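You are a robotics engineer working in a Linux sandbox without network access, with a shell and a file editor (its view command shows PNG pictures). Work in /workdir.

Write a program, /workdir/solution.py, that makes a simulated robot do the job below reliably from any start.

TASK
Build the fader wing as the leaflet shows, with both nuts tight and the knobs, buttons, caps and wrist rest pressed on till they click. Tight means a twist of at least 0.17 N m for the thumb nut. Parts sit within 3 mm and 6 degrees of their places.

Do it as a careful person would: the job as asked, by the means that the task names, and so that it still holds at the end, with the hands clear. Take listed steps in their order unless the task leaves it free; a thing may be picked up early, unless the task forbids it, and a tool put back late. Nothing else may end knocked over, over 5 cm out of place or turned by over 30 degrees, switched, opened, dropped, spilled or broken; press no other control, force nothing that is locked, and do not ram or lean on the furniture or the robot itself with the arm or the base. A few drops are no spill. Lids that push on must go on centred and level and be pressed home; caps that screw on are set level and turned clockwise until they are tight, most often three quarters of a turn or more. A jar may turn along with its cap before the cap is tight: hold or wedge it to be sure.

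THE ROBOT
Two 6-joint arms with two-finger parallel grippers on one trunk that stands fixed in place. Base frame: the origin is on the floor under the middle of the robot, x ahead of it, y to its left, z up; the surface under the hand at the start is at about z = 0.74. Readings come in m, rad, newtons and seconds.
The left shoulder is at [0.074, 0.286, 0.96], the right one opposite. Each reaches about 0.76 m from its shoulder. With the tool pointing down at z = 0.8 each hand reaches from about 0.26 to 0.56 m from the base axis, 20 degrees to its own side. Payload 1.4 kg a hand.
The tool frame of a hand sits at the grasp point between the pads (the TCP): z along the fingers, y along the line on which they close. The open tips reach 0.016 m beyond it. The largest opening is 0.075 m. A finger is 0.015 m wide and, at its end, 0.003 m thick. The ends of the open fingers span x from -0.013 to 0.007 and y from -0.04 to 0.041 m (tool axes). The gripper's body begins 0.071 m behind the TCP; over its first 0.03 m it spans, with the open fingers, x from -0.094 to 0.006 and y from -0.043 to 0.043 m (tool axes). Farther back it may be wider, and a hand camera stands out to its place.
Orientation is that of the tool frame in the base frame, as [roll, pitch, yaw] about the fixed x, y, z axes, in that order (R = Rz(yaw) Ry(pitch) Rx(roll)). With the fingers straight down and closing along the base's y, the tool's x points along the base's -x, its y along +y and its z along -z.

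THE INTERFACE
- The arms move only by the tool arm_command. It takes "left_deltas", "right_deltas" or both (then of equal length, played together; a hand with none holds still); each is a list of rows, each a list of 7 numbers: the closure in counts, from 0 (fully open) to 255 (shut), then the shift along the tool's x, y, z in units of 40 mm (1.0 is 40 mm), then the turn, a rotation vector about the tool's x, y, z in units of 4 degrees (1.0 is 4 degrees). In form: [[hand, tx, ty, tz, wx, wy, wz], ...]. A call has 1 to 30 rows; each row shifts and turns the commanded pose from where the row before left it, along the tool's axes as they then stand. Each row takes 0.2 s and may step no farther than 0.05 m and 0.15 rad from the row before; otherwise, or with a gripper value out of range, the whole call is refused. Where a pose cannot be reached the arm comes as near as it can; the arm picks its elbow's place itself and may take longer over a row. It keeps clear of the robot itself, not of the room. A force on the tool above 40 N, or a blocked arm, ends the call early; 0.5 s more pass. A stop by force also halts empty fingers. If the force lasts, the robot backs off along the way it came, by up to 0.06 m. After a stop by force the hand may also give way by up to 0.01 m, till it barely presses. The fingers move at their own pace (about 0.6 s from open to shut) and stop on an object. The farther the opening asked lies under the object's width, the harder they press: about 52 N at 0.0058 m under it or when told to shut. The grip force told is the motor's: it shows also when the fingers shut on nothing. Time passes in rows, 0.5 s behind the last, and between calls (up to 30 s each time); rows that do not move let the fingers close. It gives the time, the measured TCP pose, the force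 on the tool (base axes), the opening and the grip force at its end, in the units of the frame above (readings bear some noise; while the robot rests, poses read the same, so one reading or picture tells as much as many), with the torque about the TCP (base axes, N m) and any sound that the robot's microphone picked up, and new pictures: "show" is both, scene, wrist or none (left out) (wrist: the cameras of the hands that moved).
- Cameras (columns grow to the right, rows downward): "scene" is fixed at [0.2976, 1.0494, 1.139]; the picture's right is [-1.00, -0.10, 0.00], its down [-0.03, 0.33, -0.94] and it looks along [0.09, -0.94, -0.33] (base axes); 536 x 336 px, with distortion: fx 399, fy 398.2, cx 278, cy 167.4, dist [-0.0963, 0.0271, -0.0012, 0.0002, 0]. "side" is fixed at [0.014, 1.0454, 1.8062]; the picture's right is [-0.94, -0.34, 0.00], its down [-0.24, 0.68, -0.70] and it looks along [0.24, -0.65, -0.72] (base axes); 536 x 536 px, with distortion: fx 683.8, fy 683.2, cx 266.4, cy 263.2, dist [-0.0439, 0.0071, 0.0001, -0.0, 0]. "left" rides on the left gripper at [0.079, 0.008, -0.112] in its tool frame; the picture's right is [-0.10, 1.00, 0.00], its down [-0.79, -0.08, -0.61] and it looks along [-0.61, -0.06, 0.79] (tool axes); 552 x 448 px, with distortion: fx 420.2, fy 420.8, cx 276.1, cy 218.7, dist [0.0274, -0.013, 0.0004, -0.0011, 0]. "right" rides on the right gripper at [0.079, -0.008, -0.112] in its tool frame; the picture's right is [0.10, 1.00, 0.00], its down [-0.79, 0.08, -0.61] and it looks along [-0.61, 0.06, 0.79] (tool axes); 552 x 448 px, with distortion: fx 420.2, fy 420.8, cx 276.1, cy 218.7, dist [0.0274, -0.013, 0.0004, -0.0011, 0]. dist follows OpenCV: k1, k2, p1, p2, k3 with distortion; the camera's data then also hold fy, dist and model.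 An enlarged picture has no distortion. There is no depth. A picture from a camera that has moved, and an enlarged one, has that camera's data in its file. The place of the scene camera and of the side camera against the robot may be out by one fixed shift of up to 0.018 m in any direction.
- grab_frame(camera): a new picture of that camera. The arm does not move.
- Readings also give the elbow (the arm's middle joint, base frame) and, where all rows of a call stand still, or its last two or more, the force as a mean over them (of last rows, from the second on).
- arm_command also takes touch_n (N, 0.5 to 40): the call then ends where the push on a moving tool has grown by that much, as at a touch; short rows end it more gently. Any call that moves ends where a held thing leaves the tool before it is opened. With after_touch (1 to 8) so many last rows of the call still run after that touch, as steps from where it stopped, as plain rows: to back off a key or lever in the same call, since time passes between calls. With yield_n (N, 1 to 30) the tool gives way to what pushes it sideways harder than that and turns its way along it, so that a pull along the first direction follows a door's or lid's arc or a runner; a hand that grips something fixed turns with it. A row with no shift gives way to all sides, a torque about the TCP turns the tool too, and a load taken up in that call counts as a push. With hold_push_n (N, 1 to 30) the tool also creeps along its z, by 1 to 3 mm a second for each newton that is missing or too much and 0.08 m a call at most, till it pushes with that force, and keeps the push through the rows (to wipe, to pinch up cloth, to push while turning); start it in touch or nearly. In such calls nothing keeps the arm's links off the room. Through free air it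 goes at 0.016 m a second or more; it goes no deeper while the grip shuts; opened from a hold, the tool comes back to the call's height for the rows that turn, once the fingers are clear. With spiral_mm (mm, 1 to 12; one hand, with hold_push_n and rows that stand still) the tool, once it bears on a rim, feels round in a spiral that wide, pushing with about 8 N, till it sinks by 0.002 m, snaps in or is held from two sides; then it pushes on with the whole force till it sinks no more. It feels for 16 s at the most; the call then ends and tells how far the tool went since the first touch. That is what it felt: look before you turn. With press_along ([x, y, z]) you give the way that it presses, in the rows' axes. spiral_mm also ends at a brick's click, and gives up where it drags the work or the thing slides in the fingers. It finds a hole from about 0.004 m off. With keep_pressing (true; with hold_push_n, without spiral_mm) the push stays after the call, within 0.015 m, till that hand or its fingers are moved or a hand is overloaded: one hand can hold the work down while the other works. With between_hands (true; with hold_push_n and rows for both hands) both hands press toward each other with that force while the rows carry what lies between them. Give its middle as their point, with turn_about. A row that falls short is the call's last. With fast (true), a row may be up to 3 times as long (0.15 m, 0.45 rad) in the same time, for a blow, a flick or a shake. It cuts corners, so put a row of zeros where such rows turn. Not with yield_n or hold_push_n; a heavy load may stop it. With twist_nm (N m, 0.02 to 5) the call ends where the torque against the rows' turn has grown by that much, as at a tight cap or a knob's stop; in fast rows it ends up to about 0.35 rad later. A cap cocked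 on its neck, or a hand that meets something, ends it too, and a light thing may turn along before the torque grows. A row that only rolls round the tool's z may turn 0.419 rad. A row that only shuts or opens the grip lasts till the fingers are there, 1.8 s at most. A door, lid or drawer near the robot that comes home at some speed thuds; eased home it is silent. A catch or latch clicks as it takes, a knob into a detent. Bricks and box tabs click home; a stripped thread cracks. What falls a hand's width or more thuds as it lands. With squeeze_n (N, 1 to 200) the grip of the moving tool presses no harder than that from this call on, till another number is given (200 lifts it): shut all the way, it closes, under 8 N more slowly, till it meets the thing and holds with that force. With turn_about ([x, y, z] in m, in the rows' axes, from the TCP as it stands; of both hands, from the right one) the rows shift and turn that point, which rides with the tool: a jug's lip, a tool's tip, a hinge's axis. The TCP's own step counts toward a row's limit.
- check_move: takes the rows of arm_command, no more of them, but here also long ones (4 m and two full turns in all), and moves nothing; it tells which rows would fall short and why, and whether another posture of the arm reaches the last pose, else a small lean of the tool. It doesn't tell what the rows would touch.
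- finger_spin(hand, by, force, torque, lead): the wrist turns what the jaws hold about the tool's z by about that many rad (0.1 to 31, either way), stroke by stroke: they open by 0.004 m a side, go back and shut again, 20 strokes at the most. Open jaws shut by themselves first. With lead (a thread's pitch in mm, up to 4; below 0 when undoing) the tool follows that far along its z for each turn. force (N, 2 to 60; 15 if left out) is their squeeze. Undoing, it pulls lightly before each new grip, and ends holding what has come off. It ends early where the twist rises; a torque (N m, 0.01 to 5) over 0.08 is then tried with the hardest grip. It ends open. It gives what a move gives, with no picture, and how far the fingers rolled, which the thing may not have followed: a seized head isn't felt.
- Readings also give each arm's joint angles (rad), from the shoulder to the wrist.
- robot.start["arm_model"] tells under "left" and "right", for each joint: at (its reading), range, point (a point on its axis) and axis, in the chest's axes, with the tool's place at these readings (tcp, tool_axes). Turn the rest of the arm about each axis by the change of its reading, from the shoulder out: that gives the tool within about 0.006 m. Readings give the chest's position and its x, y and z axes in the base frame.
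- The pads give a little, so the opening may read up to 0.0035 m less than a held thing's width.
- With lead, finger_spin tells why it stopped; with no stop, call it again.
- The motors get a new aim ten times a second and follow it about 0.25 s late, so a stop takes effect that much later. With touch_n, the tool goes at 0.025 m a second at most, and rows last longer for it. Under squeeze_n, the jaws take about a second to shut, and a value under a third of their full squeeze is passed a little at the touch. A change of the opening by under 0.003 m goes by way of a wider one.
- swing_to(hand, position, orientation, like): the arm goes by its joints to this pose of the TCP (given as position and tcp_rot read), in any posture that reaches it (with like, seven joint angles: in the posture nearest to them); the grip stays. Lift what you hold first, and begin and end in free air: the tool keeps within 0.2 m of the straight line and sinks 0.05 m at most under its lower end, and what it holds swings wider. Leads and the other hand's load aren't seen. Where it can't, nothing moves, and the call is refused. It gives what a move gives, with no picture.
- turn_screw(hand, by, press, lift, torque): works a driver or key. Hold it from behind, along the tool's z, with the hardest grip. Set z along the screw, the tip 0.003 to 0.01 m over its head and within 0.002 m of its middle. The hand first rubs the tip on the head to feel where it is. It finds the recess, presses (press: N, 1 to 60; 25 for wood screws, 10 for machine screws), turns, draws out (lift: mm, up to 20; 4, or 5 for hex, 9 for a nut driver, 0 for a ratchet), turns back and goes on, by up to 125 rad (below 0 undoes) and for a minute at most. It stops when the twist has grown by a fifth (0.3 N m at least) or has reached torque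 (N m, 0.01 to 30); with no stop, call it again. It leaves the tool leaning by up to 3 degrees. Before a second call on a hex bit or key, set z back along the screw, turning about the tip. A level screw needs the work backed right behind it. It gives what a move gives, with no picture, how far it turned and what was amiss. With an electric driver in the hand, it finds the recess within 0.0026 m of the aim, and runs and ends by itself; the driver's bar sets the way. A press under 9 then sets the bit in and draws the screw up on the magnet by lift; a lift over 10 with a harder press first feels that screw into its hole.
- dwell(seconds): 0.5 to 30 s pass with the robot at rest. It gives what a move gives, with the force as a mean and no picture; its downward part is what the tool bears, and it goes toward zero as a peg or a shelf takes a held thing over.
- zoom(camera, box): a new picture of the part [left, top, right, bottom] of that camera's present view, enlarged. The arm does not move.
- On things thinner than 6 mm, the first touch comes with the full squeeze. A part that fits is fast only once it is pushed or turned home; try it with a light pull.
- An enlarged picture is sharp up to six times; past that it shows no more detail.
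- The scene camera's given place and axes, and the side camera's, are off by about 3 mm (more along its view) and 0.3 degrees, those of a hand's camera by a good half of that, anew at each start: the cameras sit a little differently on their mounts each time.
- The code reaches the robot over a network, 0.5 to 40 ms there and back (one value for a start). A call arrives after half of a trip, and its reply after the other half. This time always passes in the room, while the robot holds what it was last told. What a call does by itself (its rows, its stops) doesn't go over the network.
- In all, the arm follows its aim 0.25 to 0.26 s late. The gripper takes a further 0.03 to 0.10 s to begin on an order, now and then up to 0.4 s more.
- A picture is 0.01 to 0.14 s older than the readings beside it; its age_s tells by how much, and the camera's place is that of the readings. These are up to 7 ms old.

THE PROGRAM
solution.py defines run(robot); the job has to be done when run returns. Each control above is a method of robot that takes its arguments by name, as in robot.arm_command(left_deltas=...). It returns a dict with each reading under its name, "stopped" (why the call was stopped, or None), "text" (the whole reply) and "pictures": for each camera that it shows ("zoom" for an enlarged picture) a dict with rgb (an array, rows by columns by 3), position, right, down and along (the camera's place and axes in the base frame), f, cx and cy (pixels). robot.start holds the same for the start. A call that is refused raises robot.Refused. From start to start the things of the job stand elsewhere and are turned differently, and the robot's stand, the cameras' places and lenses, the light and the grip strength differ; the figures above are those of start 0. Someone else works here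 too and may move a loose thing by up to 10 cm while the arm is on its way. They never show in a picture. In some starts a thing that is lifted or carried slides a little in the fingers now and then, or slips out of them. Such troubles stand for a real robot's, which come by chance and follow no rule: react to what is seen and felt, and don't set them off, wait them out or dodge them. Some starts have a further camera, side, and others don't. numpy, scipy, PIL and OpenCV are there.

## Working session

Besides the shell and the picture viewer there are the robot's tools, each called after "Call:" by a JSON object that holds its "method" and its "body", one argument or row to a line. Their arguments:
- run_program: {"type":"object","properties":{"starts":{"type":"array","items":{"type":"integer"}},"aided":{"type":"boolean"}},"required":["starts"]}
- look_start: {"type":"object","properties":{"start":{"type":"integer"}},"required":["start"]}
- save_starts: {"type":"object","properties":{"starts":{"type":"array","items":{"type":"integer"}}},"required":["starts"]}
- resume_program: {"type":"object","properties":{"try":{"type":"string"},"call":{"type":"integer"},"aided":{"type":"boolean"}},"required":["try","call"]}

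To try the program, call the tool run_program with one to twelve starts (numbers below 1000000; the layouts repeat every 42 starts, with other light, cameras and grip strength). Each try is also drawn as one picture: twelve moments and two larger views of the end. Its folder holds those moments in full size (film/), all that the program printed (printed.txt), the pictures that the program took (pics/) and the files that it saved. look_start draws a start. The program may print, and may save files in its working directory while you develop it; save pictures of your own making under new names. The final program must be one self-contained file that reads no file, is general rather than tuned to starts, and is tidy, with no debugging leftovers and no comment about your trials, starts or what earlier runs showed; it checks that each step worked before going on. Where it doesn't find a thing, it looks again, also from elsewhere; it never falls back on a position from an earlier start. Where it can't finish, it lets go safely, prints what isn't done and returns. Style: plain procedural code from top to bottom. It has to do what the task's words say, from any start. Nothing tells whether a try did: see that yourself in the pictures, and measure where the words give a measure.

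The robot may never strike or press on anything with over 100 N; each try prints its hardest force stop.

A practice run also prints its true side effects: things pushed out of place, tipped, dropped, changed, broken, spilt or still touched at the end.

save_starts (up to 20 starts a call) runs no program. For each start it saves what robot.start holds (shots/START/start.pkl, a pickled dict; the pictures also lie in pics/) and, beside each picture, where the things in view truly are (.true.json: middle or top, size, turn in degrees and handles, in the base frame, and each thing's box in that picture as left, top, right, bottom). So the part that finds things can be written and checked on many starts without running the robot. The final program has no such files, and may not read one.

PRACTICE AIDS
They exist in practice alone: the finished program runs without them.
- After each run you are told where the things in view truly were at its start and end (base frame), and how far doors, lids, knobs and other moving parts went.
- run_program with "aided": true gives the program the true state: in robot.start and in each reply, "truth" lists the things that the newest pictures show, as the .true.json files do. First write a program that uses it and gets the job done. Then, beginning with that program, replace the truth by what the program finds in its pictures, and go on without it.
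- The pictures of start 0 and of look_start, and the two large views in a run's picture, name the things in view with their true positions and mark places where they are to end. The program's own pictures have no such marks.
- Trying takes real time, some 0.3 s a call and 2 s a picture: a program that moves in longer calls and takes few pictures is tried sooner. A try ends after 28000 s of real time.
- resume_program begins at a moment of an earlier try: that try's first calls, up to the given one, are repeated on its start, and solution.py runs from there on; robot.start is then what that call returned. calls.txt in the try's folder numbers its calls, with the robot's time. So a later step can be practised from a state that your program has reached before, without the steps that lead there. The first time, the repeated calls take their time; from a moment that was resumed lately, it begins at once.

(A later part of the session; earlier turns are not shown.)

```bash
cd /workdir && wc -l src/* dev/main.py dev/hooks.py && cat src/h_work.py
```

```text
    82 src/a_head.py
   138 src/b_shapes.py
   257 src/c_arm.py
   190 src/d_vision.py
   165 src/e_moves.py
   335 src/f_find.py
   157 src/g_grasp.py
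   553 src/h_work.py
    18 dev/main.py
    24 dev/hooks.py
  1919 total
# ---------------------------------------------------------------- taking and moving a part

CARRYING = BOARD + 0.105
LAID_ON = ("fader", "plate", "nut")     # the parts that don't click
HEEL_FIRST = pose(turn(-0.06 * Y), (0.002, 0, 0.0033))      # how a fader enters its pocket, from its seat
TRIES = 25                              # searches and moves for one part
NUT_TWIST = 0.33                        # N m, well over the 0.17 asked for, as the joints' friction blurs it


def sight_board(world, view):
    """Corrects the place of the board's edge, where a view shows it."""
    beside = {**view, "covered": view["covered"] | explained(world, view, False)}
    seen, score = track(beside, BOARD_EDGE, world["bench"], 0.005, (0.004, 0.004, 1e-4, 1e-4, 1e-4, 1e-4))
    note("  board", float(score), (seen[:3, 3] - world["bench"][:3, 3]) * 1000, level=2)
    if score > 0.6:
        world["bench"] = shifted(world["bench"], (seen[:3, 3] - world["bench"][:3, 3]) * [1, 1, 0])
        map_ground(world)


def follow(world, view, part, reach):
    """Fits a listed part again, near where it was. Gives its pose and a score."""
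    shape, span = KINDS[part["kind"]]["shape"], KINDS[part["kind"]]["span"]
    guesses = [turned(part["pose"], Z * step * 0.008 / span, middle_of(shape, part["pose"])) for step in range(-3, 4)]
    return max((refit(world, view, part["kind"], guess, 0.0015 + span / 80) for guess in slide(view, shape, guesses, reach)[:2]),
               key=lambda fit: fit[1])


def relocate(world, view, part, reach):
    """Fits a listed part again, as it lay or else in any other way, allowing for the hand's sag. Gives its pose and a score."""
    kind, fits = part["kind"], []
    for sag in (0, 0.004, -0.004):
        seen = {**view, "camera": shifted(view["camera"], -Z * sag)}
        frame, score = follow(world, seen, part, reach)
        if kind != "plate" and (kind != "fader" or score < 0.8):
            yaws = heading(frame[:3, 1]) + np.radians([90, -90]) if kind == "wrist rest" else None
            other = recognise(world, seen, kind, carry(frame if score > 0.5 else part["pose"], landmark(kind)), yaws, reach)
            frame, score = other if other[1] > score + 0.05 else (frame, score)
        fits.append((shifted(frame, Z * sag), score - 8 * abs(sag)))
        if score > 0.8 or unit(view["camera"][:3, 3] - frame[:3, 3])[2] > 0.75:
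            break
    frame, score = max(fits, key=lambda fit: fit[1])
    note("locate", kind, float(score), np.r_[difference(part["pose"], frame)] * 1000, "tilt", int(np.degrees(np.arccos(np.clip(frame[2, 2], -1, 1)))), len(fits))
    keep("fit", name=kind, pose=frame, view=view["n"], score=score)  #dev
    return frame, score


def locate_on_chassis(world, arm, part):
    """Looks at a part that lies loose on the chassis. Tells if it is there."""
    place = inv(world["chassis"]) @ part["pose"]
    view = sight_chassis(world, arm, part["kind"], part["pose"]) or look(arm)
    part["pose"] = world["chassis"] @ place
    part["pose"], score = max((track(view, KINDS[part["kind"]]["shape"], guess, 0.002, (0.003,) * 3 + (0.1,) * 3, 800)
                               for guess in (part["pose"], relocate(world, view, part, 0.01)[0])), key=lambda fit: fit[1])
    note("on chassis", float(score), np.r_[difference(world["chassis"] @ place, part["pose"])] * 1000)
    keep("fit", name=part["kind"], pose=part["pose"], view=view["n"], score=score)  #dev
    return score > 0.55


def locate(world, arm, part):
    """Looks at a part from just above it and corrects the map around it and the hand's height. Tells if it is there."""
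    shape, span = (KINDS[part["kind"]][key] for key in ("shape", "span"))
    if on_chassis(world, middle_of(shape, part["pose"])):
        return locate_on_chassis(world, arm, part)
    for reach in (0.013, 0.035):
        view = look(arm, middle_of(shape, part["pose"]), span + 2 * reach)
        sight_board(world, view)
        frame, score = relocate(world, {**view, "heights": cv2.dilate(world["ground"], np.ones((11, 11)))}, part, reach)
        if score > max((0.68 if part["kind"] == "nut" else 0.74) - 0.06 * len(world["misses"]), 0.52):
            break
    else:
        world["misses"].append(middle_of(shape, part["pose"]))
        return False
    sag = -Z * np.clip(clearance(world["ground"], surface_points(shape, frame)), -0.004, 0.004)
    note("  sag", sag[2] * 1000)
    arm["base"], view["camera"], part["pose"] = (shifted(each, sag) for each in (arm["base"], view["camera"], frame))
    sight_board(world, view)
    for other in world["parts"]:
        shape = KINDS[other["kind"]]["shape"]
        near = norm((other["pose"] - part["pose"])[:3, 3]) < span + 0.05
        if other is not part and near and in_view(view, carry(other["pose"], shape["corners"])).mean() > 0.6:
            frame, score = follow(world, view, other, 0.006)
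            frame = stand(world, view, shape, frame)
            if score > 0.75 and norm(middle_of(shape, frame) - middle_of(shape, other["pose"])) < 0.008:
                other["pose"] = frame
    return True


def approach(world, move):
    """Brings the open hand over the part and plans the move anew from what it sees there. Gives that move, or None."""
    arm, part = take_arm(world, move["arm"]["side"]), move["part"]
    for _ in range(4):
        planned = move["tool"]
        obstacles = obstacle_map(world)
        height = max(0.035, 0.008 - clearance(np.where(obstacles > CARRYING, TABLE, obstacles), hand_at(planned, 0.06)))
        arm["closure"] = closure_for(0.06 if trunk_room(arm, planned, 0.06) > 0.01 else move["opening"])
        if not travel(arm, shifted(planned, height * way_up(planned)), CARRYING, obstacles):
            arm["shunned"] += [planned] * 4
            return None
        DEV["tag"] = "pre " + part["kind"]  #dev
        if not locate(world, arm, part):
            strike_off(world, part)
            arm["shunned"].append(planned)
            return None
        move = plan_move(world, arm, part, move["make_goals"], move["skews"], planned)
        if move["cost"] == np.inf:
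            return None
        if norm(difference(planned, move["tool"])[1]) < 0.4:
            return move
    return None


def grip(world, move):
    """Grips the part and lifts it. Gives the hold, with the part's pose in the tool's frame, or None."""
    arm, part = move["arm"], move["part"]
    shape, start, tool = KINDS[part["kind"]]["shape"], tool_pose(arm), move["tool"]
    set_opening(arm, move["opening"])
    path = [shifted(tool, way_up(tool) * height) for height in (0.03, 0.022, 0.016, 0.01, 0.005, 0.001)]
    if move["narrow"]:
        glide(arm, *path[:3])
        line_up(arm, pose(), path[2], (0.7 * MM, 2.5 * MM, 0.03))
    glide(arm, *path[3 * move["narrow"]:])
    miss = line_up(arm, pose(), tool, (1.2 * MM, 1.2 * MM, 0.04))
    if miss < 0.004:
        set_opening(arm, 0)
    note("grip", miss * 1000, "opening", move["opening"] * 1000, "width", arm["width"] * 1000, move["grasp"]["width"] * 1000)
    if miss >= 0.004 or arm["width"] < min(move["grasp"]["width"], 0.013) - 0.003:
        set_opening(arm, move["opening"])
        glide(arm, path[0], start)
        arm["shunned"].append(tool)
        part["score"] -= 0.2
        return None
    held = inv(tool_pose(arm)) @ part["pose"]
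    squaring = swing_between((held @ move["grasp"]["tool"])[:3, 1], Y)
    choices = [turned(held, squaring * share, PAD) for share in np.linspace(1, 0, 11 if norm(squaring) > 0.2 else 1)]
    held = min(choices, key=lambda choice: abs(np.ptp(carry(choice, shape["corners"])[:, 1]) - arm["width"] - MM))
    hold = {"kind": part["kind"], "width": arm["width"], "pose": shifted(held, -Y * carry(held @ move["grasp"]["tool"], PAD))}
    strike_off(world, part)
    set_load(arm, KINDS[part["kind"]].get("weight", 0))
    glide(arm, shifted(tool, Z * 0.025), step=0.005)
    if still_held(arm, hold) and height_over(arm, tool) > 0.01:
        return hold
    note("not lifted", arm["width"] * 1000, height_over(arm, tool) * 1000)
    let_go(arm, 0.004)
    return None


def still_held(arm, hold):
    return arm["width"] > min(hold["width"], 0.013) - 0.004


def sight_held(arm, hold):
    """Corrects how the part sits in the fingers, where it may have slid or swung. Gives the view."""
    shape, span = KINDS[hold["kind"]]["shape"], KINDS[hold["kind"]]["span"]
    view = look(arm, (tool_pose(arm) @ hold["pose"])[:3, 3], span)
    believed, pad, closing = view["tool"] @ hold["pose"], carry(view["tool"], PAD), view["tool"][:3, 1]
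    fits = []
    for along, down, swing in itertools.product(range(-6, 7, 2), (0, 3, 6), (0, 0.15, -0.15, 0.35, -0.35)):
        guess = shifted(turned(believed, closing * swing, pad), (along * unit(np.cross(closing, Z)) - down * Z) * MM)
        frame, score = track(view, shape, guess, 0.002, (0.002, 0.002, 0.0006, 0.03, 0.03, 0.03), 500)
        doubt = 10 * norm(carry(frame @ inv(believed), pad) - pad) + 0.7 * norm(difference(believed, frame)[1])
        fits.append((frame, score - doubt))
< truncated lines 200-288 >
...ase"], correction @ view["camera"]
            return view
    return None


def find_chassis_again(world):
    """Looks for the chassis from high above, in case it has been moved."""
    arm = take_arm(world, "left")
    travel(arm, overlook(arm, world["chassis"][:3, 3], [0.4, 0.33, 0.26]), 0.92)
    yaws = heading(world["chassis"][:3, 0]) / DEGREE + np.arange(-30, 31, 5)
    found, score = search_view(look(arm), world["assembly"], yaws)
    note("chassis again", float(score), np.r_[difference(world["chassis"], found)] * 1000)
    if score > 0.55 and norm(np.r_[difference(world["chassis"], found)] * [1, 1, 0, 0, 0, 0.1]) > 0.003:
        world["chassis"] = flat_on_board(found)
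        map_ground(world)


def sight_stem(world, view, hold, seat):
    """The seat of a small part, corrected by where a view shows the stem that it goes onto."""
    stem, frame = STEMS.get(hold["kind"].split()[-1]), world["chassis"] @ pose(position=seat[:3, 3])
    if stem is None:
        return seat
    view["covered"] |= silhouette(view, KINDS[hold["kind"]]["shape"]["solids"], shifted(view["tool"] @ hold["pose"], -Z * MM))
    seen, score = track(view, stem, frame, 0.0012, (0.0005, 0.0005, 1e-5, 1e-4, 1e-4, 1e-4))
    note("  stem", float(score), (seen[:3, 3] - frame[:3, 3]) * 1000)
    keep("fit", name="stem " + hold["kind"].split()[-1], pose=seen, view=view["n"], score=score)  #dev
    return pose(seat[:3, :3], carry(inv(world["chassis"]), seen[:3, 3])) if score > 0.6 else seat


def entry_height(kind):
    """How far the hand goes down with a part after it has met what guides it."""
    return (KINDS[kind]["mouth"] - KINDS[kind].get("short", 0)) * MM


def aim_at_seat(world, arm, hold, planned, aside):
    """Lines the held part up just over its seat and dips it. Gives the tool's pose for the seated part, or None."""
    kind = hold["kind"]
    mouth = entry_height(kind)
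    tolerance = np.array([0.35 * MM, 1.5 * MM, 0.005 if KINDS[kind]["span"] > 0.1 else 0.01 * KINDS[kind]["turns"]])
    DEV["tag"] = "hover " + kind  #dev
    if not still_held(arm, hold) or not (kind == "plate" or sight_chassis(world, arm, kind, tool_pose(arm) @ hold["pose"])):
        return None
    seat = shifted(sight_stem(world, sight_held(arm, hold), hold, planned), aside)
    entry = shifted(seat @ HEEL_FIRST if kind == "fader" else seat, Z * mouth)

    def tool_for(place):
        return world["chassis"] @ place @ inv(hold["pose"])

    room = clearance(height_map(world), hand_at(tool_for(seat), arm["width"]))
    if reach_margin(arm, tool_for(seat)) < 0 or room < -0.003 or norm(difference(tool_pose(arm), tool_for(seat))[1]) > 0.4:
        note("cannot seat", room * 1000, reach_margin(arm, tool_for(seat)))
        return None
    glide(arm, shifted(tool_for(entry), Z * max(0.012, 0.028 - mouth) + 0.002 * X * (kind == "fader")),
          shifted(tool_for(entry), Z * 0.005 + 0.002 * X), step=0.006)
    line_up(arm, hold["pose"], world["chassis"] @ entry, tolerance * [3, 1, 2], 0.004)
    DEV["tag"] = "near " + kind  #dev
    if kind != "plate":
        sight_chassis(world, arm, kind, tool_pose(arm) @ hold["pose"])
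    if line_up(arm, hold["pose"], world["chassis"] @ entry, tolerance, 0.0037) > 0.006:
        note("not lined up")
        return None
    dip(arm, height_over(arm, tool_for(entry)) + 0.003)
    if kind == "fader":
        press(arm, tool_for(entry), 1.5, 1.8, 15)
        note("  heel in", np.r_[difference(tool_for(seat), tool_pose(arm))] * 1000)
        glide(arm, tool_for(shifted(entry, (-0.005, 0, -0.0033))), step=0.002)
        note("  drawn back", np.r_[difference(tool_for(seat), tool_pose(arm))] * 1000)
        press(arm, tool_for(seat), 1.5, 1.8, 15, pull=-2 * world["chassis"][:3, 0])
    return tool_for(seat)


def wiggle(arm, tool, height):
    """Sways the held part ever wider under a light push till it has sunk to a height over its seat. Tells if it has."""
    for sway in (1.8, 2.5, 3.2):
        if "snap" not in arm["heard"]:
            press(arm, tool, 2, sway, 15)
        note("  wiggled", np.r_[difference(tool, tool_pose(arm))] * 1000, arm["heard"])
        if height_over(arm, tool) < height or "snap" in arm["heard"]:
            return True
    return False


def press_home(arm, tool):
    """Presses ever harder until there is a click."""
    for force in (6, 13, 20, 28):
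        if "snap" not in arm["heard"] and height_over(arm, tool) > -0.007:
            press(arm, tool, force)
            note("  pressed", force, np.r_[difference(tool, tool_pose(arm))] * 1000, arm["heard"])


def insert(world, move, hold):
    """Carries the held part to its seat and works it in. Tells whether it went in."""
    arm, kind, planned = move["arm"], hold["kind"], inv(world["chassis"]) @ move["goal"]
    mouth = entry_height(kind)
    hover, entered = Z * max(mouth + 0.014, 0.032), mouth - 0.0032
    above_seat = shifted(move["goal"] @ inv(hold["pose"]), hover)
    if not any(still_held(arm, hold) and travel(arm, above_seat, CARRYING + 0.015, obstacle_map(world)) for _ in range(2)):
        return False
    arm["heard"] = ""
    for attempt, aside in enumerate((0, 0, 0.8, 0.8, 0.8)):
        tool = aim_at_seat(world, arm, hold, planned, turn(Z * 2.1 * attempt) @ X * aside * MM)
        if tool is None:
            return False
        note("dipped", attempt, np.r_[difference(tool, tool_pose(arm))] * 1000)
        sunk = wiggle(arm, tool, entered)
        if not sunk and kind == "plate":
            feel_round(arm)
        elif not sunk and kind not in LAID_ON:
            press(arm, tool, 7, 1.8, 15)
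        note("  felt", np.r_[difference(tool, tool_pose(arm))] * 1000, arm["heard"], level=1 + sunk)
        if "snap" in arm["heard"]:
            return True
        if height_over(arm, tool) < entered:
            if height_over(arm, tool) > 0.003:
                glide(arm, tool, step=0.003)
            if kind in LAID_ON:
                wiggle(arm, tool, 0.0012)
            else:
                press_home(arm, tool)
            return True
        glide(arm, shifted(tool, Z * mouth), shifted(tool, hover))
    return False


def round_nut(arm, point, yaw):
    """The upright tool with a point between its pads, turned by yaw from the way in which the arm reaches there."""
    axes = leaning(arm, point, yaw / DEGREE, 0)
    return pose(axes, point - axes @ PAD)


def stroke(arm, point, last, **options):
    """Turns the hand about a point between its pads, as far as a yaw."""
    first = heading(turn(-Z * heading(point - arm["foot"])) @ -tool_pose(arm)[:3, 0])
    yaws = [first, *np.linspace(first, last, int(abs(last - first) / 0.135) + 2)]
    drive(arm, [joints_for(arm, round_nut(arm, point, yaw)) for yaw in yaws], **options)
    note("  stroke", np.r_[difference(round_nut(arm, point, last), tool_pose(arm))] * 1000, arm["width"] * 1000, level=1 if last < 0 else 2)


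def bears_twist(arm):
    """Twists the gripped nut with the wrist's motor, again while it gives. Tells whether it comes to bear that."""
    for _ in range(3):
        send(arm, [at_ease(arm) + [0, 0, 0, 0, 0, 0.063]] * 3)
        twist = (STIFFNESS * (arm["aim"] - arm["joints"] - 1.3 * arm["friction"]))[5]
        note("  twist", float(twist), arm["joints"][5], arm["reply"]["left_moment"][2], arm["width"] * 1000, arm["heard"])
        if not 0.19 < twist < NUT_TWIST:
            break
    return twist >= NUT_TWIST and arm["width"] > 0.017


def tighten(arm, seat):
    """Screws the held nut down its stud, stroke by stroke. Tells whether it got tight."""
    stroke(arm, seat + 0.0175 * Z, -1.85)
    for _ in range(24):
        set_opening(arm, 0.045)
        stroke(arm, seat + 0.0125 * Z, 1.85)
        renew_aim(arm, arm["aim"])
        line_up(arm, pose(), round_nut(arm, seat + 0.0125 * Z, 1.85), (1.5 * MM, 2.5 * MM, 1))
        set_opening(arm, 0)
        if bears_twist(arm):
            return True
        stroke(arm, seat + 0.011 * Z, -1.85, squeeze_n=18, twist_nm=0.12)
    return False


def inspect(world, arm, kind, seat):
    """Looks at a part that was let go at its seat. Gives its pose from the seat, or None if it isn't there."""
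    shape, place = KINDS[kind]["shape"], carry(world["chassis"], seat[:3, 3])
    lies = [pose(position=Z * height * MM) for height in np.arange(0, KINDS[kind]["mouth"] + 2, 3)]
    DEV["tag"] = "put " + kind  #dev
    set_opening(arm, 0.07)
    if kind == "fader":
        lies += [pose(turn(0.05 * end * Y), (-0.002 * end, 0, 0.00275)) for end in (1, -1)]
        travel(arm, viewpoint(arm, place + 0.01 * Z, pointing_down(-1.45, 0.1), 0.21), CARRYING - 0.01)
    elif KINDS[kind]["span"] > 0.2:
        travel(arm, shifted(tool_pose(arm), Z * 0.09), CARRYING)
    view = sight_chassis(world, arm, kind, world["chassis"] @ seat)
    if view is None:
        return None
    frame, score = max((track(view, shape, world["chassis"] @ seat @ lie, 0.002, (0.0004, 0.0004, 0.004, 0.02, 0.02, 0.03), 800)
                        for lie in lies), key=lambda fit: fit[1])
    note("  inspect", float(score), np.r_[difference(world["chassis"] @ seat, frame)] * 1000)
    keep("fit", name=kind, pose=frame, view=view["n"], score=score, camera=view["camera"])  #dev
    return inv(world["chassis"] @ seat) @ frame if score > 0.45 else None


def press_from_above(world, arm, kind, seat, axes, height):
    """Presses on a part's top with shut fingers until it clicks. Tells whether the fingers met the part."""
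    top = KINDS[kind]["shape"]["corners"][:, 2].max()
    set_opening(arm, 0.004)
    for along in (0, 0.05, -0.05) if kind == "wrist rest" else (0,):
        tool = pose(axes, carry(world["chassis"] @ seat, np.array([0, along, top + 0.005])) - axes @ PAD)
        glide(arm, shifted(tool, Z * 0.025), shifted(tool, Z * (height + 0.004)))
        line_up(arm, pose(), shifted(tool, Z * height), (1.5 * MM, 3 * MM, 0.1), 0.003)
        note("from above")
        press_home(arm, tool)
        met = height_over(arm, tool) > -0.007
        glide(arm, shifted(tool, Z * 0.03))
        if "snap" in arm["heard"] or not met:
            break
    return met


def fit_held_part(world, move, hold):
    """Fits the held part and checks that it sits right. Tells whether it does."""
    arm, kind = move["arm"], hold["kind"]
    seat = shifted(inv(world["chassis"]) @ move["goal"], -Z * KINDS[kind].get("short", 0) * MM)
    if not insert(world, move, hold):
        set_aside(world, move, hold)
        return False
    fast = tighten(arm, carry(world["chassis"], seat[:3, 3])) if kind == "nut" else kind in LAID_ON
    axes = tool_pose(arm)[:3, :3]
    let_go(arm, move["gap"])
    off = inspect(world, arm, kind, seat)
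    if kind not in LAID_ON and "snap" not in arm["heard"] and off is not None and off[2, 2] > 0.98:
        met = press_from_above(world, arm, kind, seat, axes, max(off[2, 3], 0))
        off = inspect(world, arm, kind, seat) if met else None
    if (kind not in LAID_ON and "snap" in arm["heard"]) or (kind == "nut" and fast and off is None):
        fast, off = True, pose()
    if off is None:
        return False
    corners = KINDS[kind]["shape"]["corners"]
    note("  off", np.abs(carry(off, corners) - corners).max(0) * 1000, fast)
    if not fast or np.abs(carry(off, corners) - corners).max() > 0.0027:
        world["parts"].append({"kind": kind, "pose": world["chassis"] @ seat @ off, "score": 2})
        return False
    world["fitted"].append((kind, seat @ pose(turn(Z * heading(off[:3, 0])), off[:3, 3] * [1, 1, 0])))
    world["assembly"] = assembly_shape(world)
    map_ground(world)
    return True


def fit_next_part(world):
    """Finds, takes and fits the part that the leaflet asks for next. Tells whether that worked."""
    kind = SEATS[len(world["fitted"])][0]
    last_seen, searches, world["misses"] = world["chassis"][:3, 3], 0, []
    for _ in range(TRIES):
        if len(parts_of(world, kind)) < still_needed(world, kind) and (searches < 2 or not parts_of(world, kind)):
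            DEV["tag"] = "again"  #dev
            survey(world, [kind], last_seen, searches % 2 == 1)
            searches += 1
            continue
        move = choose_move(world, kind)
        if move["cost"] == np.inf:
            note("no move")
            world["parts"] = [part for part in world["parts"] if part["kind"] != kind]
            continue
        note("MOVE", move["part"]["kind"], move["arm"]["side"], move["make_goals"].__name__, float(move["cost"]), move["part"]["pose"][:3, 3] * 1000, "z", move["tool"][:3, 2])
        last_seen = move["part"]["pose"][:3, 3]
        if kind == "plate" and move["make_goals"] is seat_goals:
            arm = take_arm(world, "left")
            travel(arm, shifted(move["goal"] @ move["grasp"]["tool"], Z * 0.03), CARRYING)
            sight_chassis(world, arm, "nut", move["goal"])
        move = approach(world, move)
        hold = move and grip(world, move)
        if hold and move["make_goals"] is board_goals:
            set_aside(world, move, hold)
        elif hold and fit_held_part(world, move, hold):
            return True
        elif hold:
            find_chassis_again(world)
    return False


# ---------------------------------------------------------------- the job

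def set_up(world):
    """Finds the chassis, learns both arms' errors from it and lists the parts. Tells whether the chassis is there."""
    chassis = find_chassis(take_arm(world, "left"))
    if chassis is None:
        return False
    world["chassis"] = world["bench"] = chassis = calibrate(world["left"], chassis, 0.05)
    calibrate(take_arm(world, "right"), chassis, 1e-4)
    map_ground(world)
    DEV["tag"] = "survey"  #dev
    for kinds, thorough in itertools.product((["plate"], KINDS), (False, True)):
        if not thorough or any(len(parts_of(world, kind)) < still_needed(world, kind) for kind in kinds):
            survey(world, kinds, carry(chassis, 0.3 * Y), thorough)
    return True


def put_down(arm):
    """Lowers what the hand may still hold until it touches, and lets go of it."""
    if arm["closure"] == 255:
        tool = tool_pose(arm)
        path = straight(tool, shifted(tool, Z * (BOARD + 0.02 - tool[2, 3])), 0.005)
        drive(arm, [joints_for(arm, lower) for lower in path], touch_n=10)
        let_go(arm, 0.004)


def run(robot):
    arms = {side: new_arm(robot, side) for side in ("left", "right")}
    world = {**arms, "parts": [], "fitted": [], "misses": [], "assembly": CHASSIS}
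    try:
        going_well = set_up(world)
        while going_well and len(world["fitted"]) < len(SEATS):
            going_well = fit_next_part(world)
    except robot.Refused as refusal:
        print("The robot refused a move:", refusal)
    for arm in arms.values():
        with contextlib.suppress(robot.Refused):
            put_down(arm)
            park(arm)
    left_over = [kind for kind, _ in SEATS[len(world["fitted"]):]]
    print("Not fitted: " + ", ".join(left_over) if left_over else "The fader wing is built.")
```

```bash
cd /workdir && sed -n 150,245p src/h_work.py
```

```text
def sight_held(arm, hold):
    """Corrects how the part sits in the fingers, where it may have slid or swung. Gives the view."""
    shape, span = KINDS[hold["kind"]]["shape"], KINDS[hold["kind"]]["span"]
    view = look(arm, (tool_pose(arm) @ hold["pose"])[:3, 3], span)
    believed, pad, closing = view["tool"] @ hold["pose"], carry(view["tool"], PAD), view["tool"][:3, 1]
    fits = []
    for along, down, swing in itertools.product(range(-6, 7, 2), (0, 3, 6), (0, 0.15, -0.15, 0.35, -0.35)):
        guess = shifted(turned(believed, closing * swing, pad), (along * unit(np.cross(closing, Z)) - down * Z) * MM)
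        frame, score = track(view, shape, guess, 0.002, (0.002, 0.002, 0.0006, 0.03, 0.03, 0.03), 500)
        doubt = 10 * norm(carry(frame @ inv(believed), pad) - pad) + 0.7 * norm(difference(believed, frame)[1])
        fits.append((frame, score - doubt))
    frame, score = max(fits, key=lambda fit: fit[1])
    note("  held", float(score), np.r_[difference(hold["pose"], inv(view["tool"]) @ frame)] * 1000, "width", arm["width"] * 1000)
    keep("fit", name=hold["kind"], pose=frame, view=view["n"], score=score)  #dev
    if score > 0.5:
        hold["pose"] = inv(view["tool"]) @ frame
    return view


def let_go(arm, gap):
    """Opens the fingers by a gap on each side and draws them off the part."""
    set_load(arm, 0)
    set_opening(arm, arm["width"] + 2 * gap + MM)
    tool = tool_pose(arm)
    glide(arm, shifted(tool, way_up(tool) * 0.02), shifted(tool, way_up(tool) * 0.02 + Z * 0.02))


def place_aside(world, move, hold, obstacles):
    """Chooses a free place on the board for the held part, or else the one it came from. Gives a gap and a pose."""
    arm, grasp = move["arm"], {"tool": inv(hold["pose"]), "width": move["arm"]["width"]}
    goals = board_goals(world, arm, {"kind": hold["kind"], "pose": tool_pose(arm) @ hold["pose"]}, obstacles)
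    strained = [(goal, extra + 1, steepest + 4) for goal, extra, steepest in goals]
    cost, gap, goal = min(best_goal(arm, obstacles, grasp, goals), best_goal(arm, obstacles - 0.002, grasp, strained),
                          key=lambda choice: choice[0])
    if cost > 4:
        arm["shunned"].append(move["tool"])
    if cost == np.inf:
        gap, goal = 0.002, move["tool"] @ hold["pose"]
        goal = shifted(goal, -Z * min(clearance(world["ground"], surface_points(KINDS[hold["kind"]]["shape"], goal)), 0))
    note("aside", float(cost), goal[:3, 3] * 1000, "tilt", int(np.degrees(np.arccos(np.clip(goal[2, 2], -1, 1)))))
    return gap, goal


def set_aside(world, move, hold):
    """Sets the held part down where it is easier to take. Where it meets something on the way down, it goes elsewhere."""
    arm, shape, obstacles, gap = move["arm"], KINDS[hold["kind"]]["shape"], obstacle_map(world), 0.002
    DEV["tag"] = "held " + hold["kind"]  #dev
    for _ in range(3):
        if not still_held(arm, hold):
            break
        sight_held(arm, hold)
        gap, goal = place_aside(world, move, hold, obstacles)
        travel(arm, shifted(goal @ inv(hold["pose"]), Z * 0.02), CARRYING, obstacles)
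        if not still_held(arm, hold):
            break
        sight_held(arm, hold)
        tool = goal @ inv(hold["pose"])
        tool = shifted(tool, Z * max(0, MM - clearance(obstacles, hand_at(tool, arm["width"] + 2 * gap))))
        glide(arm, tool, step=0.004)
        line_up(arm, pose(), tool, (5 * MM, 0.8 * MM, 0.2))
        if height_over(arm, tool) < 0.007:
            break
        note("place taken")
        cv2.circle(obstacles, ((goal[:2, 3] - MAP_CORNER) / MM).astype(int), 45, BOARD + 0.02, -1)
    if still_held(arm, hold):
        axis = np.abs(goal[2, :3]).argmax()
        goal = turned(goal, swing_between(goal[:3, axis] * np.sign(goal[2, axis]), Z), goal[:3, 3])
        goal = shifted(goal, -Z * clearance(world["ground"], surface_points(shape, goal)))
        world["parts"].append({"kind": hold["kind"], "pose": goal, "score": 1.5})
    let_go(arm, gap)


# ---------------------------------------------------------------- fitting a part

def assembly_shape(world):
    """The chassis with all that is fitted to it."""
    pieces = [(CHASSIS, pose()), *((KINDS[kind]["shape"], seat) for kind, seat in world["fitted"])]
    return make_shape(*([carry(seat, item * MM) / MM for shape, seat in pieces for item in shape[key]]
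                        for key in ("solids", "marks")))


def sight_chassis(world, arm, kind, frame):
    """Corrects the chassis's place and the hand's height from a view around a part. Gives that view, or None."""
    for span, reach in ((max(KINDS[kind]["span"], 0.11), 0), (1, 0.03)):
        view = look(arm, frame[:3, 3], span)
        mask = cv2.dilate(np.uint8(silhouette(view, KINDS[kind]["shape"]["solids"], frame)), np.ones((7, 7))) > 0
        beside, guesses = {**view, "covered": view["covered"] | mask}, [world["chassis"]]
        if reach:
            guesses = [world["chassis"] @ pose(turn(Z * yaw), shift) for yaw in np.arange(-3, 3.1, 0.5) * reach
                       for shift in block(*[(-reach / 2, 0, reach / 2)] * 2, [0])]
            guesses = [track(beside, world["assembly"], guess, 0.01, (0.02, 0.02, 0.02, 0.2, 0.2, 0.1), 1500)[0]
                       for guess in slide(beside, world["assembly"], guesses, reach / 2)[:4]]
        seen, score = max((track(beside, world["assembly"], guess, 0.004, (0.004, 0.004, 0.002, 0.003, 0.003, 0.01), 2500)
                           for guess in guesses), key=lambda fit: fit[1])
        note("  chassis", float(score), np.r_[difference(world["chassis"], seen)] * 1000)
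```

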